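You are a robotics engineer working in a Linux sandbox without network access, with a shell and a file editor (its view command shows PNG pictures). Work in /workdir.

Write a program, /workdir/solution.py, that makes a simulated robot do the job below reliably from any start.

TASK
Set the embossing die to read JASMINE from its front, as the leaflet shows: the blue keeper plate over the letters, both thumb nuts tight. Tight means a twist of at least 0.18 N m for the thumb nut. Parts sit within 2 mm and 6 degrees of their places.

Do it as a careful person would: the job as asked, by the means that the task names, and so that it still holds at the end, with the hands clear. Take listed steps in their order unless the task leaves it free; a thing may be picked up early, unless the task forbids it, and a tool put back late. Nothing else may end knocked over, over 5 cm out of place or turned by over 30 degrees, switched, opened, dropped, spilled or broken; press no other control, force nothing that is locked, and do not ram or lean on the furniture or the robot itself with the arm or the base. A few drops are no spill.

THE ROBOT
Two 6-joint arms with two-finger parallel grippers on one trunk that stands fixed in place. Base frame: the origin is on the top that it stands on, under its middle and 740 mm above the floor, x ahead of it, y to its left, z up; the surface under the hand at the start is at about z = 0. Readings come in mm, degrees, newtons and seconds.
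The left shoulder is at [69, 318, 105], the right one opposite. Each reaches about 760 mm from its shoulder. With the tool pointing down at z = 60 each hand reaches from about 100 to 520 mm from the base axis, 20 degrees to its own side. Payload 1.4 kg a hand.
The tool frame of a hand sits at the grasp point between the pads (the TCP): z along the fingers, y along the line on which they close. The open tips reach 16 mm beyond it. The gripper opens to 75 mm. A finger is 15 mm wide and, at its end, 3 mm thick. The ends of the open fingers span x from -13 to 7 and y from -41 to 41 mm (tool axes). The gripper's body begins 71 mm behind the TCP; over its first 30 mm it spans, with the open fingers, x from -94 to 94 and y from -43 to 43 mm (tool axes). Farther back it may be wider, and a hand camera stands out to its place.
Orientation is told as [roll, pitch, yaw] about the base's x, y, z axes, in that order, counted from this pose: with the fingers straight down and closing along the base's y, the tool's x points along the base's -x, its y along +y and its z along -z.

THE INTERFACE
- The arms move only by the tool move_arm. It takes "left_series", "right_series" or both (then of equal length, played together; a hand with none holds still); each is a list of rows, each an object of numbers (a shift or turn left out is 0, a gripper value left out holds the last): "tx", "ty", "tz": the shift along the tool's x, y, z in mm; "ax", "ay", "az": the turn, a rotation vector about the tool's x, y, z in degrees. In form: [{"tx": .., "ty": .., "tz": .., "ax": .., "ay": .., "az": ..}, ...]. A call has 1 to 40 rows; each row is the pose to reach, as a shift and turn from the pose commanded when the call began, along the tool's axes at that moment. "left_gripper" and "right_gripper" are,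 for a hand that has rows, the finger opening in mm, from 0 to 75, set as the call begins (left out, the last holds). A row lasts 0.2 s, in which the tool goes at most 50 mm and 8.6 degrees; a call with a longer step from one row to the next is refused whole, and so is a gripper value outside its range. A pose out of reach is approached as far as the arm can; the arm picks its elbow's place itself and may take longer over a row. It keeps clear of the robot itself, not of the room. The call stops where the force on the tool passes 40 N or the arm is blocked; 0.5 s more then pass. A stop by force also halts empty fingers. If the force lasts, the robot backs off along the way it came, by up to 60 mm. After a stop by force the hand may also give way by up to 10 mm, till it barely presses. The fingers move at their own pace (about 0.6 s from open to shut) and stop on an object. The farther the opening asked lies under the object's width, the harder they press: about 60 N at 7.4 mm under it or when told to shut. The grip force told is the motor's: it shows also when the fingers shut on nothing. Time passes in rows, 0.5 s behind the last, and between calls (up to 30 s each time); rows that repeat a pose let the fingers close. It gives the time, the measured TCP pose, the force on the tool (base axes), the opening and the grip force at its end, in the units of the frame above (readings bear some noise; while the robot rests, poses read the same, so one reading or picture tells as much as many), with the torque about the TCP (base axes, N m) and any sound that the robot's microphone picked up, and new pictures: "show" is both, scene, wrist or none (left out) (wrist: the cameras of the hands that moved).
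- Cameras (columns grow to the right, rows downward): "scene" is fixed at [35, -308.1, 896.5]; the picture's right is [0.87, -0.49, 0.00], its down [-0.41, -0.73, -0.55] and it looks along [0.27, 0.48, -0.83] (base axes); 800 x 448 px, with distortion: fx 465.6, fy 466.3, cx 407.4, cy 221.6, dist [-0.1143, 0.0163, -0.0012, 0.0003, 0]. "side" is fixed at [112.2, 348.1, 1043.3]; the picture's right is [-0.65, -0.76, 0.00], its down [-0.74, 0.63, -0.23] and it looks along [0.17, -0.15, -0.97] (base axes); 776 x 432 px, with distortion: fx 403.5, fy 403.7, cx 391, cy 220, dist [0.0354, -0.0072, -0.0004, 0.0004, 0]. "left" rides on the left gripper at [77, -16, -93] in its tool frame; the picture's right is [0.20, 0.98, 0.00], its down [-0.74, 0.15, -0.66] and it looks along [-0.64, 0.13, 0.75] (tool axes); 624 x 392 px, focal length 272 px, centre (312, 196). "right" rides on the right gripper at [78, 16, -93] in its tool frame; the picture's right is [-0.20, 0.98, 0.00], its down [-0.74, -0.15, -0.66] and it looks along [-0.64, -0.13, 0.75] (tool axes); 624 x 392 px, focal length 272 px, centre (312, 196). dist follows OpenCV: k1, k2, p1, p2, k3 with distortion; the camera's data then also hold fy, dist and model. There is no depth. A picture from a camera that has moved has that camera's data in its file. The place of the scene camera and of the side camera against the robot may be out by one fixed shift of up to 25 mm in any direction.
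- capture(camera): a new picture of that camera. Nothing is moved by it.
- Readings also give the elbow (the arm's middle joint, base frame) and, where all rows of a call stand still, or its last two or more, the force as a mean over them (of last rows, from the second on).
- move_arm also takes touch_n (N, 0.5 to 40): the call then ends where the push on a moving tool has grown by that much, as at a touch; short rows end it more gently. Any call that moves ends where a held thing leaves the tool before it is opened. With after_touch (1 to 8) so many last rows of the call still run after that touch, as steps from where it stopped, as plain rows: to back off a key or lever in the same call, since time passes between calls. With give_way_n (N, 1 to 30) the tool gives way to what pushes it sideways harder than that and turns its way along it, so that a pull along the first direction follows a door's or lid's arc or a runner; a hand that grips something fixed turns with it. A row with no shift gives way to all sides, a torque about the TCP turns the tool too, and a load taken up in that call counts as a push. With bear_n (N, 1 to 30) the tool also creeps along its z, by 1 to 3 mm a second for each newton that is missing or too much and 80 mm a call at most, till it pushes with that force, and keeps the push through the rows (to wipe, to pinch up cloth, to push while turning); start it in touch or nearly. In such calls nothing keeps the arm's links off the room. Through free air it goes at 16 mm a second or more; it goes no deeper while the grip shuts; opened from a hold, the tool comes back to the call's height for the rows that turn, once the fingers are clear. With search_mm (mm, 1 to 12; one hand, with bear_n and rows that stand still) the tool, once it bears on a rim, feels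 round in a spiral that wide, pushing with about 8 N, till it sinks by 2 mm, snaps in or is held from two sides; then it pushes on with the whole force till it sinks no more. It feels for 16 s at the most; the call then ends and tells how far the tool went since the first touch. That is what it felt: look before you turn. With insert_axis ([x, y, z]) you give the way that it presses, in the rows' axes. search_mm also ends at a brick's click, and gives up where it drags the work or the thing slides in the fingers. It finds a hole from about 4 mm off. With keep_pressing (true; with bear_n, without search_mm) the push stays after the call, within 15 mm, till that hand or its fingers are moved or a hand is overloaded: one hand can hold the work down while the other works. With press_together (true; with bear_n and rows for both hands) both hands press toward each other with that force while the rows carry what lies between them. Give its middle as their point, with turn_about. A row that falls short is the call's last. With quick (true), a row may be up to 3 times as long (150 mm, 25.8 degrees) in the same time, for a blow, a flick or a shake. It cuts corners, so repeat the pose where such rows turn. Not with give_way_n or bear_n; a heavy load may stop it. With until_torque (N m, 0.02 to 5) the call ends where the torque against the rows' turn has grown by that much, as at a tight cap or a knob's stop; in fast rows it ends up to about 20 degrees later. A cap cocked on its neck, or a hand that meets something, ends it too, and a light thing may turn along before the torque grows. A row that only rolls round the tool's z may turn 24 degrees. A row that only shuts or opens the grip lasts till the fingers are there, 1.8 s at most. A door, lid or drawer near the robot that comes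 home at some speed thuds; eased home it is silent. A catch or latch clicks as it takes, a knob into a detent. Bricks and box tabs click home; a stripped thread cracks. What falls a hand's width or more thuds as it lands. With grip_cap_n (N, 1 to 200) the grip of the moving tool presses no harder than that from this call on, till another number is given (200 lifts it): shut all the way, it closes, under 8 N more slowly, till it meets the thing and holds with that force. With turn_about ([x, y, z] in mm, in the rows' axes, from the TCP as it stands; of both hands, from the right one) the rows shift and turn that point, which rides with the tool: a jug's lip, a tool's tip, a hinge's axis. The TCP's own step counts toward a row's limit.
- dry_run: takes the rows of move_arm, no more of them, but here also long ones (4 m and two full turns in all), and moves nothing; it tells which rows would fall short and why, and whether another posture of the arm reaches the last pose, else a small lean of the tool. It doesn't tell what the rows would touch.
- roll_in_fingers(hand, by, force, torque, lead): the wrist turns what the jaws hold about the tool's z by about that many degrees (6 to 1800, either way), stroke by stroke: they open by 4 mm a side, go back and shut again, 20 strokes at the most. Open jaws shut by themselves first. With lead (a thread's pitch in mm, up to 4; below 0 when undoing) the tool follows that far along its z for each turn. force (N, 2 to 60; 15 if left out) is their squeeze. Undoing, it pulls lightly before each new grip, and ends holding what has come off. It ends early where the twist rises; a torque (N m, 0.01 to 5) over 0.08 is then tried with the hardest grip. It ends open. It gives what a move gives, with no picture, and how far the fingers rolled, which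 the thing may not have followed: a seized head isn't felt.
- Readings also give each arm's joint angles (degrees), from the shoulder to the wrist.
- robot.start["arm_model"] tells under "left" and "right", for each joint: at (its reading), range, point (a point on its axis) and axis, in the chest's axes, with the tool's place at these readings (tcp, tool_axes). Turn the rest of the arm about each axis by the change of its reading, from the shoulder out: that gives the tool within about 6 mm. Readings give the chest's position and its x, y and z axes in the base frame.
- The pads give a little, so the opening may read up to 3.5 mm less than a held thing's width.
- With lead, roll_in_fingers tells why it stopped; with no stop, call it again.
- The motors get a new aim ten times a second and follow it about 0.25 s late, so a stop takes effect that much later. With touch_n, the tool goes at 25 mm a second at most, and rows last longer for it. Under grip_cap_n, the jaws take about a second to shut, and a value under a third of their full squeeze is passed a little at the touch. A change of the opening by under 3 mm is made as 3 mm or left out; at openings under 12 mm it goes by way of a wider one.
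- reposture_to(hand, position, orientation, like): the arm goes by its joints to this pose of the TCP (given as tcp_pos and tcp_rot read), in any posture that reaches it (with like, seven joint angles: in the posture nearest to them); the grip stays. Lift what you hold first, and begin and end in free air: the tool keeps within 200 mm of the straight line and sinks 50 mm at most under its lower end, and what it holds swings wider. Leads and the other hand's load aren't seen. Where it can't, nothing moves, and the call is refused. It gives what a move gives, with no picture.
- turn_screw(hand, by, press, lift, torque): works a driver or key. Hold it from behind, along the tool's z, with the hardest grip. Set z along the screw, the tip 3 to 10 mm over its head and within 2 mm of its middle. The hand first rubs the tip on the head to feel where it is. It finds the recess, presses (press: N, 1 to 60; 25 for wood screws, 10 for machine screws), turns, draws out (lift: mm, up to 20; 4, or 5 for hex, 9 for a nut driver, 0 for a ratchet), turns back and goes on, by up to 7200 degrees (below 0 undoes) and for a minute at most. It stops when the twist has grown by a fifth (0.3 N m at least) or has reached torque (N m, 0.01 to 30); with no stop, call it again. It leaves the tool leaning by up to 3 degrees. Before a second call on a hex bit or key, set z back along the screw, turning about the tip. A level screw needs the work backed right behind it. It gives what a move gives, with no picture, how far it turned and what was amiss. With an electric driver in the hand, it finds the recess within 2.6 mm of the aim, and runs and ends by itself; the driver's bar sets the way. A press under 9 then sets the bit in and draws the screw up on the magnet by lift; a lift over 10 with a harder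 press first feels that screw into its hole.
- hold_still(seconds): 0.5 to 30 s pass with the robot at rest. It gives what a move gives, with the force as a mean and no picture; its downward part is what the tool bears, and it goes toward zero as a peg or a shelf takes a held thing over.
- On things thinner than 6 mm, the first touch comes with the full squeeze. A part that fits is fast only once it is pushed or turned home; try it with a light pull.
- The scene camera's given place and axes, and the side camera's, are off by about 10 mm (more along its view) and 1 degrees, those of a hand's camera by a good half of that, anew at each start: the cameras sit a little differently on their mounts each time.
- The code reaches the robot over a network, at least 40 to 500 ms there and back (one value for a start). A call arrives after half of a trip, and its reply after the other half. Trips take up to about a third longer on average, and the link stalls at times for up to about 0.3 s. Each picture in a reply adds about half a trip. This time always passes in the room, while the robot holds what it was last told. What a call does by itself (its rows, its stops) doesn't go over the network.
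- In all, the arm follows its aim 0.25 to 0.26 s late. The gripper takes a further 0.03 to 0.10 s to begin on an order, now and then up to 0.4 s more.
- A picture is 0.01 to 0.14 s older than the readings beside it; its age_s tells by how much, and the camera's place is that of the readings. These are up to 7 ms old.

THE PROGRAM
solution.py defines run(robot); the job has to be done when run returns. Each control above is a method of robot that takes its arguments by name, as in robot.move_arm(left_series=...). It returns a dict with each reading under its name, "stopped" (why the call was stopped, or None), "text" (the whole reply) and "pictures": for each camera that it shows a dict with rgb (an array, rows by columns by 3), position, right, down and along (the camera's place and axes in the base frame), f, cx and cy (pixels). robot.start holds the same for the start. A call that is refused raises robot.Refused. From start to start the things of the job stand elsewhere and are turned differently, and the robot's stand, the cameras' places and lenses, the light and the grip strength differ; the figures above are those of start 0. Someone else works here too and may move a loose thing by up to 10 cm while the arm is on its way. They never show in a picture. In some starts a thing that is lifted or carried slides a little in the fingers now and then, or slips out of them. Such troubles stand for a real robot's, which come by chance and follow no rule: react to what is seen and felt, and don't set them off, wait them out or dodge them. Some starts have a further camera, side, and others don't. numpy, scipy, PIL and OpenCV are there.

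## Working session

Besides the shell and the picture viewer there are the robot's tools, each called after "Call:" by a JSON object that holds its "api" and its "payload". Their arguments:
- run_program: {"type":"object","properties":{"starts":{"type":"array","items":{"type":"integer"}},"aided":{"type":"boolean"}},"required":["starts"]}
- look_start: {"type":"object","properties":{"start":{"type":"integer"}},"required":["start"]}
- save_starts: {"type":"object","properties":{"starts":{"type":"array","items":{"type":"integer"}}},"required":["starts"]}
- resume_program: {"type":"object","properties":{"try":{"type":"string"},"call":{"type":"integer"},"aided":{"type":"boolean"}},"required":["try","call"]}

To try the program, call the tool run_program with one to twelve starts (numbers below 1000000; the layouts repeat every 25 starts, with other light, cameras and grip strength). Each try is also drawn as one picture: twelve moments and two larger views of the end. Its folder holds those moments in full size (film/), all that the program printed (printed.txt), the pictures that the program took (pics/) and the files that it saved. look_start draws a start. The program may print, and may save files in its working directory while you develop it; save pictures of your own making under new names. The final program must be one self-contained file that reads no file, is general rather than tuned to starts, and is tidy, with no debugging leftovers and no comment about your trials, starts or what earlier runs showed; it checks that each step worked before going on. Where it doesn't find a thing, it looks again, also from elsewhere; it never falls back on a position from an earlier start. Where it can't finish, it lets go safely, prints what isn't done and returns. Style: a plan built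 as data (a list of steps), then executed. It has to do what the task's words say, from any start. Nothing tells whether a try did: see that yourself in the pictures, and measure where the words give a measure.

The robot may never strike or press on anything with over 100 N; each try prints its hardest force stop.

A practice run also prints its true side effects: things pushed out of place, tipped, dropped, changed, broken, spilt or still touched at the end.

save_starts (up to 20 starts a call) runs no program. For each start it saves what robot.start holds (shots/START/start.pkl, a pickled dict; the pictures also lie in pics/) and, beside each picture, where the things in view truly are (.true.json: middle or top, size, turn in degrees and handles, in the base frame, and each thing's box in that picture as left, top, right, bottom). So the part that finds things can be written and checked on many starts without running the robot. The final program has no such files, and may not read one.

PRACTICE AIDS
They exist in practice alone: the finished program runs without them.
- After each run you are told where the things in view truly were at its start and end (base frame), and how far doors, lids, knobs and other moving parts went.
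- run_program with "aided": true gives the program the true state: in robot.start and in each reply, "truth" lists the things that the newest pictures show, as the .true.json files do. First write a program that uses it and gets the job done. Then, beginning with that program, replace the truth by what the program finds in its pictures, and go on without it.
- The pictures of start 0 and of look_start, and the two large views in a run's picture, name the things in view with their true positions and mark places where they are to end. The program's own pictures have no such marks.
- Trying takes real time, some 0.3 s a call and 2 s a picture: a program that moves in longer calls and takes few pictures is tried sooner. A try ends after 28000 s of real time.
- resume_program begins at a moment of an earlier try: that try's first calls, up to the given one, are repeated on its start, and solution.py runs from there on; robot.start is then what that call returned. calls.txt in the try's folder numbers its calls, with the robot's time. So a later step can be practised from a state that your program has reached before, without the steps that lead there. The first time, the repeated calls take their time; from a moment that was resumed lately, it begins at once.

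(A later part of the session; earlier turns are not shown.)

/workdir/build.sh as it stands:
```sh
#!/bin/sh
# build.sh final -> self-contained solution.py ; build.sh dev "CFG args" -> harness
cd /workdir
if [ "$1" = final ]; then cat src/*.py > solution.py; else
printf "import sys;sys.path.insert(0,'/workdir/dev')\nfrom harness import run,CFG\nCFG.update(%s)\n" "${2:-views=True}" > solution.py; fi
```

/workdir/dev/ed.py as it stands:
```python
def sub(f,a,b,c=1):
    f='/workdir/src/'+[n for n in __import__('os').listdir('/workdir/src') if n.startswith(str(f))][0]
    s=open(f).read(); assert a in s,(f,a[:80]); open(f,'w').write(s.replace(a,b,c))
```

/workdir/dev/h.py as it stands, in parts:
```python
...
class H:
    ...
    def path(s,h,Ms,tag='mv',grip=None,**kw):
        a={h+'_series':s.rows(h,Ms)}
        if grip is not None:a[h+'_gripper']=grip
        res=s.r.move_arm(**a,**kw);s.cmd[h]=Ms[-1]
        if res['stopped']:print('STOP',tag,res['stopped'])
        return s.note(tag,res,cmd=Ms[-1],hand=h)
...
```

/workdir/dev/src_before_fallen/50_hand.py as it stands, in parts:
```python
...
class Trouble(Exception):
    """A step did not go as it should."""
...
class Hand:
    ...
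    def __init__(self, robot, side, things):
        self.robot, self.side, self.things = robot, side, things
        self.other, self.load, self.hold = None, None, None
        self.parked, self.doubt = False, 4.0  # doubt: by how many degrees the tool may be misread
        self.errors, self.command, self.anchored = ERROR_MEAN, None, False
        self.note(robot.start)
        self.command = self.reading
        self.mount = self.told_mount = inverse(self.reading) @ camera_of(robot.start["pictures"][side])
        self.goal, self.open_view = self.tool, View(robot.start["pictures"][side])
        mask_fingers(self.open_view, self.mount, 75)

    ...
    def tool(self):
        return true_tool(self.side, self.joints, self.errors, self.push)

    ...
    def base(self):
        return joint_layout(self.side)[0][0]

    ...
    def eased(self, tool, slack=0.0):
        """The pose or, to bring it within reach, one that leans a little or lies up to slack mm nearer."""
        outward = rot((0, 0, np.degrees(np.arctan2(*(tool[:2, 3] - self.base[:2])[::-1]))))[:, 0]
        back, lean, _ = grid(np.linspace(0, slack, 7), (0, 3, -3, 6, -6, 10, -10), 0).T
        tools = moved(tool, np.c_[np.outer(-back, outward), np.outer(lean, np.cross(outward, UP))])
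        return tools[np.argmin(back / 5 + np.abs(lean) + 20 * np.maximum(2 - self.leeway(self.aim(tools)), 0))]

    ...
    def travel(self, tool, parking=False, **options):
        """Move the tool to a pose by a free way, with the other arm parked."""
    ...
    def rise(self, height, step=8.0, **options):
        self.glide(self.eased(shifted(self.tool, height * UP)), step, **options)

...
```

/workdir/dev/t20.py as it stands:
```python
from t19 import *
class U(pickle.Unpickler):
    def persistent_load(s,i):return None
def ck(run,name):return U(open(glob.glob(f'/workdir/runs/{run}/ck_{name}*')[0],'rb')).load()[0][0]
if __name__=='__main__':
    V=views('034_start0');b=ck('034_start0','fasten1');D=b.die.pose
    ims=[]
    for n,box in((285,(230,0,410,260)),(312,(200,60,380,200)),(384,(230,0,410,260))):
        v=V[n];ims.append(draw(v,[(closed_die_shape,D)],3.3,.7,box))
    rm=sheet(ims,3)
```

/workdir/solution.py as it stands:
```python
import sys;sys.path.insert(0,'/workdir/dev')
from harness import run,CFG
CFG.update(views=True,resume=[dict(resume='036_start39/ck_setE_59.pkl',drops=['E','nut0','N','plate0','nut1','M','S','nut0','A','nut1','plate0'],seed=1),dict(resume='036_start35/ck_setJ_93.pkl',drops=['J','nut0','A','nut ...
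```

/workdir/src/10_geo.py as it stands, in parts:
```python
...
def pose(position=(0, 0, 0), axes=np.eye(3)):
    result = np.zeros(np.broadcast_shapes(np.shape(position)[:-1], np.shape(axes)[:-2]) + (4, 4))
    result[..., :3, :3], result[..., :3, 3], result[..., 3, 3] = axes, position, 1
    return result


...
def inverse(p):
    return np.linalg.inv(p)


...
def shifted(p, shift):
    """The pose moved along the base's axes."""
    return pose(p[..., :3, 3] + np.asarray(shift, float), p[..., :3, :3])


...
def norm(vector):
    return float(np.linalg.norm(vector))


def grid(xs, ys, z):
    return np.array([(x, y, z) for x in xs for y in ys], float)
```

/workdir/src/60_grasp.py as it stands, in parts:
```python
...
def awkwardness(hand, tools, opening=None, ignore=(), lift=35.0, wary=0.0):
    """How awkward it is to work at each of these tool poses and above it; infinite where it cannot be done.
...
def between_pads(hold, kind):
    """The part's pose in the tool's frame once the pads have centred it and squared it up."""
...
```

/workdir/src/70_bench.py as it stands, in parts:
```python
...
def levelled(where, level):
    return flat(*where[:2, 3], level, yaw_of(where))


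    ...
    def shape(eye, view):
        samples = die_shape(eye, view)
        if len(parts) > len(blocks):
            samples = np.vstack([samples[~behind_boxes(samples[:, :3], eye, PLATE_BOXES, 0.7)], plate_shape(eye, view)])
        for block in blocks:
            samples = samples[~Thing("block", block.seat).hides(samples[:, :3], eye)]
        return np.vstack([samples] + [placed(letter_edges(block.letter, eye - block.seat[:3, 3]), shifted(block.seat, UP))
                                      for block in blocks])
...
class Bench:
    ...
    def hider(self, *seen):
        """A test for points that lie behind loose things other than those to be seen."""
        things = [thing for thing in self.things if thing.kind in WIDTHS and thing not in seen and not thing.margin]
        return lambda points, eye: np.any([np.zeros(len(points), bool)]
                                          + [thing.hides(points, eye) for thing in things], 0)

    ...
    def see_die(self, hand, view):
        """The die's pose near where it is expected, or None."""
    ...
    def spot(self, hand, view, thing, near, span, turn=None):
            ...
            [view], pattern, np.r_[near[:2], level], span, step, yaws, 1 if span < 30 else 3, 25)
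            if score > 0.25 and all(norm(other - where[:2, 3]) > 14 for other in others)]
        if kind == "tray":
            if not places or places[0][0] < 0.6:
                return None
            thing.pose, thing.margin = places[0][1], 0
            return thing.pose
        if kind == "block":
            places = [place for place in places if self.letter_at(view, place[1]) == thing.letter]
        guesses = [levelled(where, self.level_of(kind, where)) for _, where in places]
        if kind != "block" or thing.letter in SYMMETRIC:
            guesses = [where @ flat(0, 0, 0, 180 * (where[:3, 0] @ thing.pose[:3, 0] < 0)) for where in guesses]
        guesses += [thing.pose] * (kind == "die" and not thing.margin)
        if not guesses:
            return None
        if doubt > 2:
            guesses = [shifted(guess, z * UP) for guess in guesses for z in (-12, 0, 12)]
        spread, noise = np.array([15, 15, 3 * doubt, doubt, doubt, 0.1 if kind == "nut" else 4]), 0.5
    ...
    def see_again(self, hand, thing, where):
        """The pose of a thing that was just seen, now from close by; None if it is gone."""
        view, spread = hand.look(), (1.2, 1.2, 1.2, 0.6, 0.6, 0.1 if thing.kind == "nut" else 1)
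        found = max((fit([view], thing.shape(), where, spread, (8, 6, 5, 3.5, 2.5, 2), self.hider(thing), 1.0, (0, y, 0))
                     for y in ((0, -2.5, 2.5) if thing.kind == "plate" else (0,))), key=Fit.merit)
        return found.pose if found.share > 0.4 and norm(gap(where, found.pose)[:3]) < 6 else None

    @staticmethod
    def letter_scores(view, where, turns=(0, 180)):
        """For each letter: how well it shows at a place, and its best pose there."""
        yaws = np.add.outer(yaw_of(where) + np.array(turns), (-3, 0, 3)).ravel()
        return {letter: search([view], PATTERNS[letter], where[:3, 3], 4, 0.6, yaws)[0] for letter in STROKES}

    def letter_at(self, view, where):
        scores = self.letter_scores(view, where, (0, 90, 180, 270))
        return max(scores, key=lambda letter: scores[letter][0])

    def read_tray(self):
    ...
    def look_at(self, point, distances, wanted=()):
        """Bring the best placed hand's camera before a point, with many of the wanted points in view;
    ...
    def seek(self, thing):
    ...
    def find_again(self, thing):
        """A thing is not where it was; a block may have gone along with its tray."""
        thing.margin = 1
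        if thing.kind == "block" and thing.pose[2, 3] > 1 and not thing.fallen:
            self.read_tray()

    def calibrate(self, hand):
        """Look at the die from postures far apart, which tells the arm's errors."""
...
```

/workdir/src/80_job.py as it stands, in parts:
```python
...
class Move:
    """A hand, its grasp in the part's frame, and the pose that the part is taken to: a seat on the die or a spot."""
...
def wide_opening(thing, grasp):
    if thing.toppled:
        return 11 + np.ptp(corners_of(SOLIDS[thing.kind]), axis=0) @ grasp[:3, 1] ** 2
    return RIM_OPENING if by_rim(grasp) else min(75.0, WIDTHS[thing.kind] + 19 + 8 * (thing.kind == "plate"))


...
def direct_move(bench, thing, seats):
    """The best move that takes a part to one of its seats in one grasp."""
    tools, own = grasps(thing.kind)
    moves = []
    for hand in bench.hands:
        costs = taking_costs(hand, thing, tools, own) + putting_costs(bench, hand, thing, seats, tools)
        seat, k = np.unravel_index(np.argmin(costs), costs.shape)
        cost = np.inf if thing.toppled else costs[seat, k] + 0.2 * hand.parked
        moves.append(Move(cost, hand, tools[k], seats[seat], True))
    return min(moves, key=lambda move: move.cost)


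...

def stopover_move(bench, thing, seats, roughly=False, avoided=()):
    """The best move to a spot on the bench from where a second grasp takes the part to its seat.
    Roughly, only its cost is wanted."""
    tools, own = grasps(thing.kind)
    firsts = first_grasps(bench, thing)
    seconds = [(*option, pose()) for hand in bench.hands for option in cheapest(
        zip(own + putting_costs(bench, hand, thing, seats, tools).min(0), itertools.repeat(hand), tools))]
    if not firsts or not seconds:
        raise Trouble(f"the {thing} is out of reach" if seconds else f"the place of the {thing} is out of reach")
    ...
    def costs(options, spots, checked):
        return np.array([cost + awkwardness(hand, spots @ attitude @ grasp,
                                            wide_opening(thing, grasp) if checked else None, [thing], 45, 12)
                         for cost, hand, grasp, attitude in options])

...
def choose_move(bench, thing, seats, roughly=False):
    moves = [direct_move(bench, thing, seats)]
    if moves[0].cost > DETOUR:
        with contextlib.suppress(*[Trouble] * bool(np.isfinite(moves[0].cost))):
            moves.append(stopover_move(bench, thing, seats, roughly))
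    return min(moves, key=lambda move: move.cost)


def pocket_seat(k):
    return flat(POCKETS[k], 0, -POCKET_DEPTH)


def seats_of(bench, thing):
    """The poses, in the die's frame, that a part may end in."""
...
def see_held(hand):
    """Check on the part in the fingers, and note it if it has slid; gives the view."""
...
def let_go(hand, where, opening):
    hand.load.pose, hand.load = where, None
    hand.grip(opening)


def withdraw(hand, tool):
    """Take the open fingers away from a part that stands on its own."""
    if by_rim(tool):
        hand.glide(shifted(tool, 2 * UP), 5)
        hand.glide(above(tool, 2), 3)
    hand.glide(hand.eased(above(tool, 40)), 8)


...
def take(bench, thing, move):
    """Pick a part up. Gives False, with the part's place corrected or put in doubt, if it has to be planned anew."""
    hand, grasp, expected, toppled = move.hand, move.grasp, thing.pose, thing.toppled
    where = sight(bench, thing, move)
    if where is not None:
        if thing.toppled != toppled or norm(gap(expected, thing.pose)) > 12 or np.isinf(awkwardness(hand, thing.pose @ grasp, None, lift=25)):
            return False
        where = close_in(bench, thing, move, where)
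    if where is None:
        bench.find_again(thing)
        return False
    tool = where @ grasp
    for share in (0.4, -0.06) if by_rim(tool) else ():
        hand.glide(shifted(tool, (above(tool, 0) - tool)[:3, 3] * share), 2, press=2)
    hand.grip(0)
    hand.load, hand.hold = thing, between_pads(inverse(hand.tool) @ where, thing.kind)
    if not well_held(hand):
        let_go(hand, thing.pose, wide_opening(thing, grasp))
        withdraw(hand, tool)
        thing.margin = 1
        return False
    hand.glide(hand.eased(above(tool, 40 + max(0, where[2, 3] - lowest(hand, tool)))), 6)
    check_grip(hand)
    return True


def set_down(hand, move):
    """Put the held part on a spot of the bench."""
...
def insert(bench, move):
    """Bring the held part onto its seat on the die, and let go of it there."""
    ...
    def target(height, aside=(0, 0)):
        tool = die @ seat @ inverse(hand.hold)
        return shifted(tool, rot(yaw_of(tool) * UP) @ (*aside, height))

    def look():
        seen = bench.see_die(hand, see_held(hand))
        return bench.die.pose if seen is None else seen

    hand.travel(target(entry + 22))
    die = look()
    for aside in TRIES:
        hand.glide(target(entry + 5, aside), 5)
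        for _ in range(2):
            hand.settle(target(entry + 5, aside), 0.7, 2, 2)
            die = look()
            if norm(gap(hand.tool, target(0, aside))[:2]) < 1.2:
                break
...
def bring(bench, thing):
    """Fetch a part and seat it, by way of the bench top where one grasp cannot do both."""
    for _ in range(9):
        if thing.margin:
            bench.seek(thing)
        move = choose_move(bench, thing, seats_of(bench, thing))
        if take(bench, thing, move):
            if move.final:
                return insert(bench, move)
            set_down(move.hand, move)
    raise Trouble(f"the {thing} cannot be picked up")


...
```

```bash
cd /workdir; cat src/90_plan*; cat dev/harness.py; cat dev/t40.py; cat dev/sumry.py
```

```text
# ---------------------------------------------------------------- the steps

def find_die(bench):
    bench.survey()
    bench.refresh_views()
    bench.survey()
    first = bench.seek(bench.die)
    for hand in (first, first.other):
        bench.calibrate(hand)
    if bench.find_front() > 0:
        bench.calibration.turn_die()
        bench.die.pose = bench.die.pose @ flat(0, 0, 0, 180)


def find_parts(bench):
    bench.read_tray()
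    bench.correct_cameras()
    bench.find_leaflet(20 if len(bench.views) > 1 else 30)
    bench.seek(bench.all("plate")[0])
    while len(bench.all("nut")) < len(STUDS):
        known = [nut.pose[:2, 3] for nut in bench.all("nut")]
        where = next(where for _, where, _ in bench.candidates("nut", 3)
                     if all(norm(where[:2, 3] - place) > 22 for place in known))
        bench.things.append(Thing("nut", where, 15))
        bench.seek(bench.things[-1])


def next_fetch(bench):
    """Of the plate and the nuts that lie too far for a proper grasp: the easiest one to bring nearer, and how.
    If none can be had, a nut that may be in the way."""
    def moves(parts, avoided=()):
        for part in parts:
            with contextlib.suppress(Trouble):
                yield part, stopover_move(bench, part, seats_of(bench, part), avoided=avoided)

    loose = [part for part in bench.all("nut") + bench.all("plate") if part.seat is None]
    for part in loose:
        if part.margin:
            bench.seek(part)
    far = [part for part in loose if direct_move(bench, part, seats_of(bench, part)).cost >= DETOUR]
    beside = [nut for nut in loose if nut.kind == "nut" and any(0 < apart(nut, part) < 200 for part in far)]
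    options = list(moves(far)) or list(moves(beside, far))
    return min(options, key=lambda option: option[1].cost, default=(None, None))


def fetch_far_parts(bench):
    for _ in range(8):
        part, move = next_fetch(bench)
        if part is None:
            return
        if take(bench, part, move):
            set_down(move.hand, move)


def read_word(bench):
    """For each pocket: how well the right letter shows in it the right way up, and how well anything else."""
    right, other = np.zeros(len(WORD)), np.zeros(len(WORD))
    for x in (0, -45, 45):
        hand, view = bench.look_at(apply(bench.die.pose, (x, 0, 20)), (150, 190, 240))
        if hand is None:
            continue
        die = bench.see_die(hand, view)
        for k, letter in enumerate(WORD):
            seat = (bench.die.pose if die is None else die) @ pocket_seat(k)
            scores = {(name, turn * (name not in SYMMETRIC)): score for turn in (0, 180)
                      for name, (score, _) in bench.letter_scores(view, seat, (turn,)).items()}
            score = scores.pop((letter, 0))
            if score > right[k]:
                right[k], other[k] = score, max(scores.values())
        if (right > np.maximum(other, 0.25)).all():
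            break
    return right, other


def check_word(bench):
    for letter, right, other in zip(WORD, *read_word(bench)):
        block = bench.block(letter)
        if max(right, other) < 0.12:
            block.seat, block.margin = None, 1
            bring(bench, block)
        elif other > right + 0.2:
            raise Trouble(f"the die does not read {WORD} at the {letter}")


def lay_plate(bench):
    bring(bench, bench.all("plate")[0])


def fasten_nut(bench, stud):
    nut = next((nut for nut in bench.all("nut") if nut.seat is not None and nut.seat[0, 3] == stud), None)
    if nut is None:
        nut = min((nut for nut in bench.all("nut") if nut.seat is None),
                  key=lambda nut: direct_move(bench, nut, seats_of(bench, nut)).cost)
        bring(bench, nut)
    screw_down(bench, nut)


def clear_hands(bench):
    recover(bench)
    for hand in bench.hands:
        hand.park()


SURVEY = [("find the die and its front", find_die), ("find the letters, the plate and the nuts", find_parts)]


def assembly(bench):
    return ([("fetch the far parts", fetch_far_parts)]
            + [(f"set the {block}", bring, block) for block in letter_order(bench)]
            + [("check the word", check_word), ("lay the keeper plate", lay_plate)]
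            + [(f"fasten nut {n + 1}", fasten_nut, stud) for n, stud in enumerate(STUDS)])


def recover(bench):
    """After a trouble: get the hands empty and clear of the work."""
    for hand in bench.hands:
        thing = hand.load
        if thing and hand.width < 5:
            let_go(hand, levelled(hand.tool @ hand.hold, 0), 40)
            thing.margin, thing.fallen = 1, True
        if hand.tool[2, 3] < 85:
            hand.rise(90 - hand.tool[2, 3], 6, may_stop=True)
        if hand.load:
            set_down(hand, stopover_move(bench, thing, seats_of(bench, thing)))


def perform(bench, step):
    name, action, *arguments = step
    for attempt in range(6):
        try:
            if attempt:
                recover(bench)
            action(bench, *arguments)
            print(f"done: {name}")
            return True
        except (Trouble, bench.robot.Refused) as trouble:
            print(f"trouble with '{name}': {trouble}")
    return False


def run(robot):
    bench = Bench(robot)
    plan = list(SURVEY)
    while plan and perform(bench, plan[0]):
        if plan.pop(0) == SURVEY[-1]:
            plan += assembly(bench)
    perform(bench, ("clear the hands", clear_hands))
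    if plan:
        print("NOT DONE: " + "; ".join(step[0] for step in plan))
# dev harness: logs, overlays, checkpoints at each step, resume
from dbg import *
import lib,traceback
CFG=dict(stop=None,resume=None)
def wrap_fn(owner,name,after=None,before=None):
    f=getattr(owner,name)
    def g(*a,**k):
        st=before(*a,**k) if before else None
        r=f(*a,**k)
        if after:after(r,st,*a,**k)
        return r
    setattr(owner,name,g)
LAST=[None]
def _bf(r,st,view,shape,*a,**k):LAST[0]=(r,shape)
wrap_fn(lib,'best_fit',_bf)
def tname(th):return {'block':f'letter {(th.letter or "").lower()} block','plate':'keeper plate','tray':'letter tray'}.get(th.kind)
def tru(th):
    if th.kind=='nut':return [(t['centre'],t['yaw'],t['tilt']) for t in TRUTH.get('nuts',[])]
    t=TRUTH.get(tname(th));return t and (t['centre'],t['yaw'],t['tilt'])
def _sp(r,st,b,h,v,th,near,span,turn=None):
    f=LAST[0];say('spot',h.side[0],th,span,'NONE' if r is None else gap(st,r),f and f'{f[0].share:.2f} {f[0].count}',th.pose[:3,3].round(),round(yaw_of(th.pose)),tru(th) or '')
    overlay('spot_'+th.kind,v,[(f[1],f[0].pose)] if f else [],1.5)
def _sp0(b,h,v,th,*a):LAST[0]=None;return th.pose
wrap_fn(lib.Bench,'spot',_sp,_sp0)
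FIT=[]
def _ft(r,st,views,shape,*a,**k):r.shape=shape;FIT.append(r);del FIT[:-14]
wrap_fn(lib,'fit',_ft)
def _sd(r,st,b,h,v):
    f=max(FIT[-6:],key=Fit.merit)
    say('die',h.side[0],'NONE' if r is None else gap(st,r),f'{f.share:.2f} {f.count}');overlay('die',v,[(f.shape,f.pose)]+([(h.load.shape(True),h.tool@h.hold)] if h.load else []),1.5)
wrap_fn(lib.Bench,'see_die',_sd,lambda b,h,v:b.die.pose)
def _sh(v,st,h):
    say('held',gap(st,h.hold),' '.join(f'{f.share:.1f}/{f.count}' for f in FIT[-7:]),tru(h.load) or '');overlay('held',v,[(h.load.shape(True),h.tool@h.hold)],*((1.5,) if h.load.kind=='plate' else (3,(200,100,440,300))))
wrap_fn(lib,'see_held',_sh,lambda h:h.hold)
wrap_fn(lib,'take',None,lambda b,th,m:say('move',th,m.hand.side,f'cost {m.cost:.1f} tilt {180-lean_of(m.grasp):.0f}','final' if m.final else f'spot {m.goal[:3,3]} {yaw_of(m.goal):.0f} rim {by_rim(m.grasp)}'))
def _sa(r,st,b,h,th,where):
    f=max(FIT[-3 if th.kind=='plate' else -1:],key=Fit.merit)
    say('again','NONE' if r is None else gap(where,r),f'{f.share:.2f} {f.count}');overlay('again',LOOK[0],[(th.shape(),f.pose)],1.5)
LOOK=[None]
wrap_fn(lib.Hand,'look',lambda v,st,h:LOOK.__setitem__(0,v))
wrap_fn(lib.Bench,'see_again',_sa)
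wrap_fn(lib,'sink',lambda r,st,h,T:say('sink',gap(T,h.tool),h.force))
wrap_fn(lib,'rub',lambda r,st,h,T,rad,sw:say('rub',rad,gap(T,h.tool),h.force))
wrap_fn(lib,'work_in',lambda r,st,h,T,k:say('work_in',r,gap(T,h.tool)),lambda h,T,k:say('aimed',gap(T,h.tool),round(float(tilt_of(T))),round(yaw_of(T)),h.load,tru(h.load) or ''))
wrap_fn(lib,'nut_height',lambda r,st,b,h,n:say('nut height',r[1],f'{LAST[0][0].share:.2f}',tru(n)))
wrap_fn(lib,'stroke_poses',lambda r,*a:say('strokes',r[0].side,5*len(r[1]),round(180-lean_of(r[1][0]))))
wrap_fn(lib,'find_mount',lambda r,st,v,t:say('mount',round(r[1],2),gap(t,r[0])))
wrap_fn(lib.Bench,'find_front',lambda r,st,b:say('front',r,b.faces))
wrap_fn(lib.Bench,'find_leaflet',lambda r,st,b,m:say('leaflet',[(t.pose[:2,3],round(yaw_of(t.pose))) for t in b.all('leaflet')],tt('leaflet')))
wrap_fn(lib.Bench,'read_tray',lambda r,st,b:say('tray',[(t.letter,*t.pose[:2,3].round().astype(int).tolist(),round(yaw_of(t.pose)),t.margin) for t in b.all('block')]))
def _pl(r,st,h,poses,opening=None,may_stop=False,**o):
    if 'until_torque' in o or (opening in(0,lib.STROKE_GRIP)) or (len(poses)==1 and 'show' not in o):say('play',len(poses),opening,r,'w',h.width,h.reply[h.side+'_grip_force'],h.torque,h.force,extra(h.reply)[:120] if r else '')
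wrap_fn(lib.Hand,'play',_pl)
wrap_fn(lib,'read_word',lambda r,st,b:say('word',*r))
VIEWS=[]
wrap_fn(lib.Hand,'look',lambda v,st,h:VIEWS.append((NOW[0],h.side,v.rgb.astype(np.uint8),v.camera,h.mount,h.width)) if CFG.get('views') else None)
lib.Thing.fallen=False
def _ff(r,st,v,th,others,near,span,hid):
    say('fallen?',th,span,[(round(lean_of(f.pose)),apply(f.pose,lib.MIDDLES[th.kind]*UP).round().tolist(),round(f.share,2),f.count) for f in r],tru(th) or '')
    overlay('fallen_'+th.kind,v,[(lib.block_shape() if th.kind=='block' else th.shape(),f.pose) for f in r],1.5)
    FALL.append((NOW[0],copy.deepcopy((th,others)),near,span,tru(th)));pickle.dump(FALL,open('fall.pkl','wb'))
FALL=[]
wrap_fn(lib,'fit_fallen',_ff)
wrap_fn(lib,'set_down',lambda r,th,h,m:say('set down',th,f'lean {lean_of(m.goal):.0f}',m.goal[:3,3]),lambda h,m:h.load)
def drop_test(b,names,seed):
    rng=np.random.default_rng(seed)
    for name in names:
        th=b.block(name) if len(name)==1 else b.all(name[:-1])[int(name[-1])]
        say('===== drop',name);checkpoint((b,'drop'),'drop'+name)
        try:
            for _ in range(4):
                if th.margin:b.seek(th)
                m=lib.choose_move(b,th,lib.seats_of(b,th))
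                if lib.take(b,th,m):break
            h=m.hand;to=(b.die.pose@m.goal if m.final else m.goal)[:3,3]-h.tool[:3,3];to[2]=0
            for _ in range(60):
                T=shifted(h.tool,to/norm(to)*rng.uniform(0,min(norm(to),CFG.get('far',200)))+rng.uniform(0,35)*UP)
                if th.kind!='plate':T=T@nudge(np.array([0,0,0,rng.uniform(-30,30),rng.uniform(-45,45),0]))
                if h.leeway(h.aim(T))>3 and h.room(h.aim(T))[0]>8:break
            h.travel(T);h.grip(75);h.glide(h.eased(shifted(h.tool,25*UP)));h.grip(0)
            say('dropped at',h.tool[:3,3])
            for k in range(8):
                try:
                    lib.recover(b)
                    if th.margin:b.seek(th)
                    if not th.fallen:say('STANDS',th,tru(th));break
                    m=lib.stopover_move(b,th,lib.seats_of(b,th))
                    if lib.take(b,th,m):lib.set_down(m.hand,m)
                except lib.Trouble as e:say('trouble',e);th.margin=1
            else:say('GAVE UP',th)
        except lib.Trouble as e:say('drop trouble',e);lib.recover(b)
class Stop(BaseException):pass
def _pf(b,step):
    say('=====',step[0]);checkpoint((b,step[0]),step[0].split()[0]+step[0].split()[-1])
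    if CFG['stop'] and CFG['stop'] in step[0]:raise Stop
wrap_fn(lib,'perform',None,_pf)
lib.print=lambda *a:(say(*a),'done' in a[0][:4] or print(*a))
def run(robot):
    try:
        if isinstance(CFG['resume'],list):
            CFG.update(min(CFG['resume'],key=lambda c:abs(max(h.reply['t'] for h in restore(robot,c['resume'])[0].hands)-robot.start['t'])))
        if CFG.get('drops'):
            b,name=restore(robot,CFG['resume']);drop_test(b,CFG['drops'],CFG.get('seed',0));raise Stop
        if CFG['resume']:
            b,name=restore(robot,CFG['resume']);plan=lib.SURVEY+(lib.assembly(b) if not name.startswith('find') else [])
            if name.startswith('set'):plan=[p for p in plan if not(p[0].startswith('set') and p[2].seat is not None)];k=3
            else:k=[p[0] for p in plan].index(name)
            lib.Bench.__init__=lambda s,r:s.__dict__.update(b.__dict__);lib.SURVEY=plan[k:]
            if not name.startswith('find'):lib.assembly=lambda b:[]
            if CFG.get('slipped'):
                h=b.hands[CFG['slipped'][0]=='r'];th=b.block(CFG['slipped'][1])
                for g in b.hands:g.note(robot.start);g.anchored=False
                h.parked=False;h.load=th;h.hold=inverse(lib.grasps('block')[0][4]);lib.recover(b)
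        lib.run(Spy(robot))
    except Stop:pass
    except Exception:
        say(traceback.format_exc());print(traceback.format_exc()[-700:])
    finally:
        save()
        if VIEWS:pickle.dump(VIEWS,open('views.pkl','wb'))
from t23 import *
import lib
lib.Thing.fallen=False
ims=[]
for run,n in(('042_start39',172),('042_start39',174),('036_start39',103),('041_start35',289)):
    v=views(run)[n];b,step=state(run,n+1);th=b.block('N')
    if '041' in run:th.pose=flat(154,-127,0,-60)
    yaws=yaw_of(th.pose)+np.arange(-9,10,3)
    for z in(-6,-2,2,6):
        sc,w=search([v],PATTERNS['N'],np.r_[th.pose[:2,3],z],20,.7,yaws)[0]
        S=b.letter_scores(v,w,(0,90,180,270));L=sorted(S,key=lambda l:-S[l][0])[:3]
        print(run,n,z,round(sc,2),gap(th.pose,w)[[0,1,5]],[(l,round(S[l][0],2)) for l in L])
    u=v.project(apply(th.pose,(0,0,20))).astype(int);box=(u[0]-50,max(0,u[1]-50),u[0]+50,max(0,u[1]-50)+100)
    ims.append(draw(v,[(block_shape('N'),th.pose)],4,.6,box))
    ims.append(cv2.resize((255*np.dstack([v.map('ink')]*3)[box[1]:box[3],box[0]:box[2]]).astype(np.uint8),None,fx=4,fy=4))
sheet(ims,4)
# one-screen summary of runs: python3 dev/sumry.py 036
import sys,glob,re
for d in sorted(glob.glob(f'/workdir/runs/{sys.argv[1]}*')):
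    o=[];t=0
    for l in open(d+'/out.txt'):
        m=re.match(r'\[(\d+)\|(\d+)s\] (.*)',l)
        if not m:continue
        n,t,x=m.groups()
        if x.startswith('====='):o.append(f"\n  {n}|{t} {x.split()[1][:5]} {x.split()[-1]}:" if len(sys.argv)>2 else f" |{n} {x.split()[-1]}")
        elif x.startswith('move'):w=x.split();k=w.index('tilt');o.append(' '+w[k-3][0]+w[k+1]+('' if 'final' in x else '>'))
        elif x.startswith('work_in'):o.append('+' if 'True' in x else '-')
        elif x.startswith('rub'):o.append('~')
        elif x.startswith('spot') and 'NONE' in x:o.append('?')
        elif x.startswith('again NONE'):o.append('a?')
        elif x.startswith('die') and 'NONE' in x:o.append('d?')
        elif x.startswith('strokes'):o.append(' ['+x[8:]+']')
        elif x.startswith('nut height'):o.append(' h'+(x.split()[2][:4]))
        elif x.startswith('STOPPED'):o.append('T' if 'torque grew' in x else f' !!{n}{x[16:110]}')
        elif x.startswith('trouble'):o.append(f' !!{n}'+x.split("':")[1])
        elif x.startswith(('NOT','Trace')):o.append(' '+x[:40])
    print(d.split('/')[-1],t+'s',''.join(o))
```

```bash
cd /workdir; cat dev/ed.py; cat dev/t23.py dev/t19.py | head -40; cat > /tmp/e1.py <<'EOF'
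import sys;sys.path.insert(0,'/workdir/dev')
from ed import sub
sub(70,'''            places = [place for place in places if self.letter_at(view, place[1]) == thing.letter]
''','''            places = [place for place in places if self.reads_as(view, place[1], thing.letter)]
''')
sub(70,'''    def letter_at(self, view, where):
        scores = self.letter_scores(view, where, (0, 90, 180, 270))
        return max(scores, key=lambda letter: scores[letter][0])
''','''    def reads_as(self, view, where, letter, turns=(0, 90, 180, 270)):
        """Seen aslant, the walls of a raised letter fatten it, so a fatter one may score a little higher."""
        scores = {name: score for name, (score, _) in self.letter_scores(view, where, turns).items()}
        return scores[letter] > max(0.25, max(scores.values()) - 0.08)
''')
sub(70,'''        view, spread = hand.look(), (1.2, 1.2, 1.2, 0.6, 0.6, 0.1 if thing.kind == "nut" else 1)
        found = max((fit([view], thing.shape(), where, spread, (8, 6, 5, 3.5, 2.5, 2), self.hider(thing), 1.0, (0, y, 0))
                     for y in ((0, -2.5, 2.5) if thing.kind == "plate" else (0,))), key=Fit.merit)
        return found.pose if found.share > 0.4 and norm(gap(where, found.pose)[:3]) < 6 else None
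''','''        view, spread = hand.look(), np.array([1.2, 1.2, 1.2, 0.6, 0.6, 0.1 if thing.kind == "nut" else 1])
        starts, least, farthest = grid([0], (0, -2.5, 2.5) if thing.kind == "plate" else [0], 0), 0.4, 6
        if thing.fallen:
            spread, least, farthest = np.array([3, 3, 2, 2, 2, 2]), 0.33, 11
            starts = grid(*[(0, -3.5, 3.5, -7, 7)] * 2, 0) @ where[:3, :3]
        found = max((fit([view], thing.shape(), where, spread, (8, 6, 5, 3.5, 2.5, 2)[2 * thing.fallen:],
                         self.hider(thing), 1.0, start) for start in starts), key=Fit.merit)
        return found.pose if found.share > least and norm(gap(where, found.pose)[:3]) < farthest else None
''')
sub(80,'''        cost = np.inf if thing.toppled else costs[seat, k] + 0.2 * hand.parked''','''        cost = np.inf if thing.fallen else costs[seat, k] + 0.2 * hand.parked''')
sub(80,'''def stopover_move(bench''','''def head_away(hand, poses):
    """A part on its side is easiest to stand up when its head points at the arm."""
    outward = poses[:, :2, 3] - hand.base[:2]
    return 3 * (poses[:, :2, 2] * outward).sum(1) / np.linalg.norm(outward, axis=1)


def stopover_move(bench''')
sub(80,'''        return np.array([cost + awkwardness(hand, spots @ attitude @ grasp,
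                                            wide_opening(thing, grasp) if checked else None, [thing], 45, 12)
''','''        return np.array([cost + head_away(hand, spots @ attitude) + awkwardness(
            hand, spots @ attitude @ grasp, wide_opening(thing, grasp) if checked else None, [thing], 45, 12)
''')
sub(80,'''    thing.margin = 1
    withdraw(hand, tool)


def sink''','''    thing.margin, thing.fallen = 1, thing.toppled
    withdraw(hand, tool)


def sink''')
sub(80,'''    hand.travel(target(entry + 22))''','''    hand.travel(hand.eased(target(entry + 22)))''')
sub(80,'''    hand.load, hand.hold = thing, between_pads(inverse(hand.tool) @ where, thing.kind)
''','''    hand.load, hand.hold, hand.source = thing, between_pads(inverse(hand.tool) @ where, thing.kind), where
''')
sub(50,'''        self.other, self.load, self.hold = None, None, None
''','''        self.other, self.load = None, None
        self.hold, self.source = None, None  # the load's pose in the tool's frame, and where it was taken from
''')
sub(80,'''    for _ in range(9):
        if thing.margin:
            bench.seek(thing)
        move = choose_move(bench, thing, seats_of(bench, thing))
        if take(bench, thing, move):
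            if move.final:
                return insert(bench, move)
            set_down(move.hand, move)
    raise Trouble(f"the {thing} cannot be picked up")
''','''    for _ in range(10):
        if thing.seat is not None:
            return
        if thing.margin:
            bench.seek(thing)
        thing.margin, move = 1, None
        move = choose_move(bench, thing, seats_of(bench, thing))
        thing.margin = 0
        if take(bench, thing, move):
            insert(bench, move) if move.final else set_down(move.hand, move)
    raise Trouble(f"the {thing} cannot be picked up")
''')
EOF
echo
```

```text
def sub(f,a,b,c=1):
    f='/workdir/src/'+[n for n in __import__('os').listdir('/workdir/src') if n.startswith(str(f))][0]
    s=open(f).read(); assert a in s,(f,a[:80]); open(f,'w').write(s.replace(a,b,c))
from t20 import *
import re
def dieviews(run):
    return [(int(m[1]),m[2]) for m in re.finditer(r'^\[(\d+)\|\d+s\] die (\w)',open(f'/workdir/runs/{run}/out.txt').read(),re.M)]
def state(run,n):
    c=max((int(f.split('_')[-1][:-4]),f) for f in glob.glob(f'/workdir/runs/{run}/ck_*') if int(f.split('_')[-1][:-4])<n)[1]
    return U(open(c,'rb')).load()[0]
if __name__=='__main__':
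  for run,lo,hi in(('034_start0',60,460),('034_start3',170,430)):
    V=views(run);print(run)
    for n,s in dieviews(run):
        if not lo<n<hi:continue
        b,step=state(run,n);v=V[n];h=b.hands[s=='r'];tool=v.camera@inverse(v.mount);D=b.die.pose
        parts=[p for p in b.things if p.seat is not None and p.kind!='nut']
        k='block' if 'set' in step else 'plate' if 'plate' in step else 'nut'
        hold={'block':flat(0,0,0),'plate':0,'nut':0}
        # approximate held part as a hider
        H=[]
        if k=='plate':H=[Thing('plate',flat(*apply(tool,TIP)-(0,0,4),yaw_of(D)))]
        elif k=='block':H=[Thing('block',flat(*apply(tool,TIP)-(0,0,15),yaw_of(D)),1)]
        else:H=[Thing('nut',flat(*apply(tool,TIP)-(0,0,7),yaw_of(tool)))] if v.opening<35 else [Thing('nut',D@flat(x,0,z)) for x in STUDS for z in(8,16)]
        hid=lambda P,e:np.any([t.hides(P,e) for t in H],0)
        out=[]
        pt=D@pose(apply(inverse(D),apply(tool,TIP))*(1,0,0)+(0,0,0 if k=='block' else 26))
        for sp,noise in(((3,3,2,.6,.6,.6),.5),((2,2,1.2,.35,.35,.35),2.)):
            f=fit([v],filled_die_shape(parts),D,sp,(10,7,5,3.5,2.5,2),hid,noise)
            g=gap(np.eye(4),inverse(pt)@f.pose@inverse(D)@pt);out.append(f'{g} {f.share:.2f} {f.count}')
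        print(n,k,len(parts),*out)
from lib import *
def views(run):
    out={}
    for n,side,rgb,cam,mount,w in pickle.load(open(f'/workdir/runs/{run}/views.pkl','rb')):
        v=View(dict(rgb=rgb,f=272,cx=312,cy=196,position=cam[:3,3],right=cam[:3,0],down=cam[:3,1],along=cam[:3,2]));v.opening=w;mask_fingers(v,mount,w);v.mount=mount;out[n]=v
    return out
if __name__=='__main__':
  V=views('031_start4');D=flat(340,195,24,46)
  for n in(37,39,41):
    v=V[n];sc,w=search([v],PATTERNS['die'],D[:3,3],28,2.5,46+np.arange(-9,10,3))[0];print(n,round(sc,2),gap(D,w))
    for x in(-40,-20,0,20,40):
        f=fit([v],die_shape,D@pose((x,0,0)),(15,15,3,1,1,4),(8,7,5,3.5,2.5,2));print(x,round(f.share,2),f.count,gap(np.eye(4),inverse(D)@f.pose))
```

```bash
cd /workdir; python3 - <<'EOF'
s=open('/tmp/e1.py').read()
s=s[:s.index("sub(80,'''    for _ in range(9):")]
s+='''
sub(80,"""    for _ in range(9):
        if thing.margin:""","""    for _ in range(9):
        if thing.seat is not None:
            return
        if thing.margin:""")
sub(80,"""            if move.final:
                return insert(bench, move)
            set_down(move.hand, move)
    raise Trouble(f"the {thing} cannot be picked up")
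""","""            if move.final:
                insert(bench, move)
                return
            set_down(move.hand, move)
    raise Trouble(f"the {thing} cannot be picked up")


def check_if_seated(bench, thing):
    \\"\\"\\"A block or a nut that has slipped right above its seat may have dropped onto it.\\"\\"\\"
    seat = seats_of(bench, thing)[0]
    place = (bench.die.pose @ seat)[:3, 3]
    if thing.kind == "plate" or norm(place[:2] - thing.pose[:2, 3]) > 14:
        return
    hand, view = bench.look_at(place + 20 * UP, (150, 190, 240))
    if hand:
        where = bench.see_die(hand, view) @ seat
        if bench.reads_as(view, where, thing.letter, [0]) if thing.letter else height_on_stud(view, where) is not None:
            thing.pose, thing.seat, thing.margin, thing.fallen = bench.die.pose @ seat, seat, 0, False
""")
sub(70,"""        \\"\\"\\"The die's pose near where it is expected, or None.\\"\\"\\"""","""        \\"\\"\\"The die's pose as this view shows it; the expected one if the view tells nothing.\\"\\"\\"""")
sub(70,"""if found.share > 0.5 and found.count > 60 else None""","""if found.share > 0.5 and found.count > 60 else self.die.pose""")
sub(80,"""    def look():
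        seen = bench.see_die(hand, see_held(hand))
        return bench.die.pose if seen is None else seen

""","")
sub(80,"""    die = look()
    for aside""","""    die = bench.see_die(hand, see_held(hand))
    for aside""")
sub(80,"""            die = look()""","""            die = bench.see_die(hand, see_held(hand))""")
sub(80,"""def nut_height(bench, hand, nut):
    \\"\\"\\"The die's pose, and how high the nut stands above its seat (None if it is not on its stud).\\"\\"\\"
    view = hand.look()
    die = bench.see_die(hand, view)
    die = bench.die.pose if die is None else die
    found = max((fit([view], nut_shape, shifted(die @ nut.seat, z * UP), (0.4, 0.4, 6, 0.2, 0.2, 0.1),
                     (6, 5, 3.5, 2.5, 2), noise=2.0) for z in (0, 3, 6, 9, 12)), key=Fit.merit)
    return die, (inverse(die @ nut.seat) @ found.pose)[2, 3] if found.share > 0.4 else None
""","""def height_on_stud(view, seat):
    \\"\\"\\"How high a nut stands above this pose; None if there is no nut.\\"\\"\\"
    found = max((fit([view], nut_shape, shifted(seat, z * UP), (0.4, 0.4, 6, 0.2, 0.2, 0.1), (6, 5, 3.5, 2.5, 2), noise=2.0)
                 for z in (0, 3, 6, 9, 12)), key=Fit.merit)
    return (inverse(seat) @ found.pose)[2, 3] if found.share > 0.4 else None


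def nut_height(bench, hand, nut):
    \\"\\"\\"The die's pose, and how high the nut stands above its seat.\\"\\"\\"
    view = hand.look()
    die = bench.see_die(hand, view)
    return die, height_on_stud(view, die @ nut.seat)
""")
sub(90,"""            seat = (bench.die.pose if die is None else die) @ pocket_seat(k)
""","""            seat = die @ pocket_seat(k)
""")
sub(90,"""key=lambda nut: direct_move(bench, nut, seats_of(bench, nut)).cost)""","""key=lambda nut: (not nut.fallen, direct_move(bench, nut, seats_of(bench, nut)).cost))""")
sub(90,"""        thing = hand.load
        if thing and hand.width < 5:
            let_go(hand, levelled(hand.tool @ hand.hold, 0), 40)
            thing.margin, thing.fallen = 1, True
        if hand.tool[2, 3] < 85:
            hand.rise(90 - hand.tool[2, 3], 6, may_stop=True)
        if hand.load:
            set_down(hand, stopover_move(bench, thing, seats_of(bench, thing)))
""","""        thing, lost = hand.load, hand.load and hand.width < 5
        if lost:
            let_go(hand, levelled(hand.tool @ hand.hold, 0), 40)
            thing.margin, thing.fallen = 1, True
        if hand.tool[2, 3] < 85:
            hand.rise(90 - hand.tool[2, 3], 6, may_stop=True)
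        if lost:
            check_if_seated(bench, thing)
        elif thing:
            move = Move(0, hand, inverse(hand.hold), hand.source, False)
            with contextlib.suppress(Trouble):
                move = stopover_move(bench, thing, seats_of(bench, thing))
            set_down(hand, move)
    for thing in bench.things:
        thing.margin = max(thing.margin, thing.fallen)
""")
sub(90,"except (Trouble, bench.robot.Refused)","except (Trouble, ValueError, bench.robot.Refused)")
'''
open('/tmp/e1.py','w').write(s)
EOF
python3 /tmp/e1.py; grep -n "letter_at\|see_die" src/*; sed -i "s/'NONE' if r is None else gap(st,r),f'{f.share:.2f} {f.count}');overlay('die'/'NONE' if r is st else gap(st,r),f'{f.share:.2f} {f.count}');overlay('die'/" dev/harness.py; cat dev/lib.py dev/dbg.py
```

```text
src/70_bench.py:145:    def see_die(self, hand, view):
src/80_job.py:322:    die = bench.see_die(hand, see_held(hand))
src/80_job.py:327:            die = bench.see_die(hand, see_held(hand))
src/80_job.py:363:        where = bench.see_die(hand, view) @ seat
src/80_job.py:399:    die = bench.see_die(hand, view)
src/90_plan.py:62:        die = bench.see_die(hand, view)
import glob,pickle,json,sys,time
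for _f in sorted(glob.glob('/workdir/src/*.py')): exec(compile(open(_f).read(),_f,'exec'))
np.set_printoptions(precision=2,suppress=True,linewidth=170)
def truth(s):
    d={}
    for f in glob.glob(f'/workdir/shots/{s}/pics/*.true.json'):
        for t in json.load(open(f))['things']: d[(t['name'],tuple(t['centre']))]=t
    return list(d.values())
def start(s): return pickle.load(open(f'/workdir/shots/{s}/start.pkl','rb'))
def rpy(r): return Rotation.from_euler('xyz',r,degrees=True).as_matrix()@TOOL_DOWN
def tcp(res,h): return pose(res[h+'_tcp_pos'],rpy(res[h+'_tcp_rot']))
def nominal(h):
    s=1 if h=='left' else -1
    R=np.array([[0.2036*s,0.979,0],[-0.7388,0.1536*s,-0.6563],[-0.6425,0.1338*s,0.7545]]).T
    return pose((77.5,-16*s,-92.8),Rotation.from_matrix(R).as_matrix())
def load(r): return pickle.load(open(f'/workdir/runs/{r}/log.pkl','rb'))
def draw(v,items,sc=1.5,gam=.7,box=None):
    x0,y0,x1,y1=box or (0,0,v.rgb.shape[1],v.rgb.shape[0])
    im=v.rgb*(.6+.4*v.clear[...,None])
    im=(255*(cv2.resize(im[y0:y1,x0:x1,::-1],None,fx=sc,fy=sc,interpolation=cv2.INTER_CUBIC).clip(0,255)/255)**gam).astype(np.uint8)
    for k,(shape,P) in enumerate(items):
        S=shape(apply(inverse(P),v.camera[:3,3]),v)
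        for u in v.project(apply(P,S[:,:3])): 
            u=np.rint(((u-(x0,y0))+.5)*sc-.5).astype(int)
            if 0<=u[0]<im.shape[1]-1 and 0<=u[1]<im.shape[0]-1: im[u[1]:u[1]+1+(sc>=2),u[0]:u[0]+1+(sc>=2)]=[(0,0,255),(0,255,0),(255,0,255)][k%3]
    return im
def sheet(ims,cols,name='/workdir/dev/m.png'):
    h=max(i.shape[0] for i in ims);w=max(i.shape[1] for i in ims)
    ims=[np.pad(i,((0,h-i.shape[0]),(0,w-i.shape[1]),(0,0))) for i in ims]
    while len(ims)%cols:ims.append(ims[0]*0)
    cv2.imwrite(name,np.vstack([np.hstack(ims[i:i+cols]) for i in range(0,len(ims),cols)]))
def plot(series,xr,yr,size=(260,200),title=''):
    im=np.full((size[1],size[0],3),255,np.uint8);f=lambda x,y:(int((x-xr[0])/(xr[1]-xr[0])*size[0]),int((yr[1]-y)/(yr[1]-yr[0])*size[1]))
    cv2.line(im,f(xr[0],0),f(xr[1],0),(180,)*3);cv2.line(im,f(0,yr[0]),f(0,yr[1]),(180,)*3);cv2.rectangle(im,(0,0),(size[0]-1,size[1]-1),(0,0,0))
    for k,(xs,ys) in enumerate(series):
        for x,y in zip(xs,ys):cv2.circle(im,f(x,y),2,[(255,0,0),(0,0,255),(0,150,0),(0,0,0)][k%4],-1)
    cv2.putText(im,title,(3,12),0,.4,(0,0,0));return im
# dev-only hooks: log calls, fits and overlays into the run folder
import lib,os
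from lib import *
OUT=open('out.txt','w');LOG=[];T0=time.time()
def say(*a): print(f'[{NOW[0]}|{NOW[1]:.0f}s]',*a,file=OUT,flush=True)
NOW=[0,0.];TRUTH={}
class Spy:
    def __init__(s,r):s.r=r;s.start=r.start;s.Refused=r.Refused;s.keep(r.start)
    def keep(s,res):
        for t in res.get('truth') or []:
            k=t['name'] if 'nut' not in t['name'] else None
            if k:TRUTH[k]=t
        if res.get('truth'):TRUTH['nuts']=[t for t in res['truth'] if 'nut' in t['name']]
    def __getattr__(s,n):
        f=getattr(s.r,n)
        def g(**kw):
            res=f(**kw);NOW[0]+=1;NOW[1]=res.get('t',NOW[1]);s.keep(res)
            if res.get('stopped'):say('STOPPED',n,res['stopped'])
            LOG.append((NOW[0],n,{k:v for k,v in kw.items() if 'series' not in k},{k:v for k,v in res.items() if k not in('pictures','truth')}))
            return res
        return g
def overlay(tag,v,items,sc=2,box=None):
    os.makedirs('ov',exist_ok=True);cv2.imwrite(f'ov/{NOW[0]:04d}_{tag}.jpg',draw(v,items,sc,.6,box),[1,88])
def tt(name):
    t=TRUTH.get(name);return t and (t['centre'],t['yaw'],t['tilt'],t['foot_top_z'])
def extra(res): return ' | '.join(l for l in res['text'].split('\n') if l and not l.startswith(('left_','right_','chest','t:')))[:400]
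def save(): pickle.dump(LOG,open('log.pkl','wb'));say('real',time.time()-T0,'cpu',time.process_time())
STATE=[]
_note=lib.Hand.note
def note(s,reply):
    _note(s,reply);STATE.append((NOW[0],s.side,s.command,s.reading,s.anchored,reply.get(s.side+'_mean force'),s.force,s.torque,s.width))
lib.Hand.note=note
def save(): pickle.dump((LOG,STATE),open('log.pkl','wb'));say('real',time.time()-T0,'cpu',time.process_time())
class _P(pickle.Pickler):
    def persistent_id(s,o): return 'robot' if isinstance(o,Spy) else None
def checkpoint(w,name):
    with open(f'ck_{name}_{NOW[0]}.pkl','wb') as f:_P(f).dump((w,NOW[0],TRUTH))
def restore(robot,path):
    spy=Spy(robot)
    class U(pickle.Unpickler):
        def persistent_load(s,i):return spy
    w,NOW[0],t=U(open(glob.glob('/workdir/runs/'+path)[0],'rb')).load();TRUTH.update(t);return w
```

```bash
cd /workdir; ./build.sh final; python3 -c "import solution" && python3 -m pyflakes solution.py 2>/dev/null
```

```text
(no output)
```

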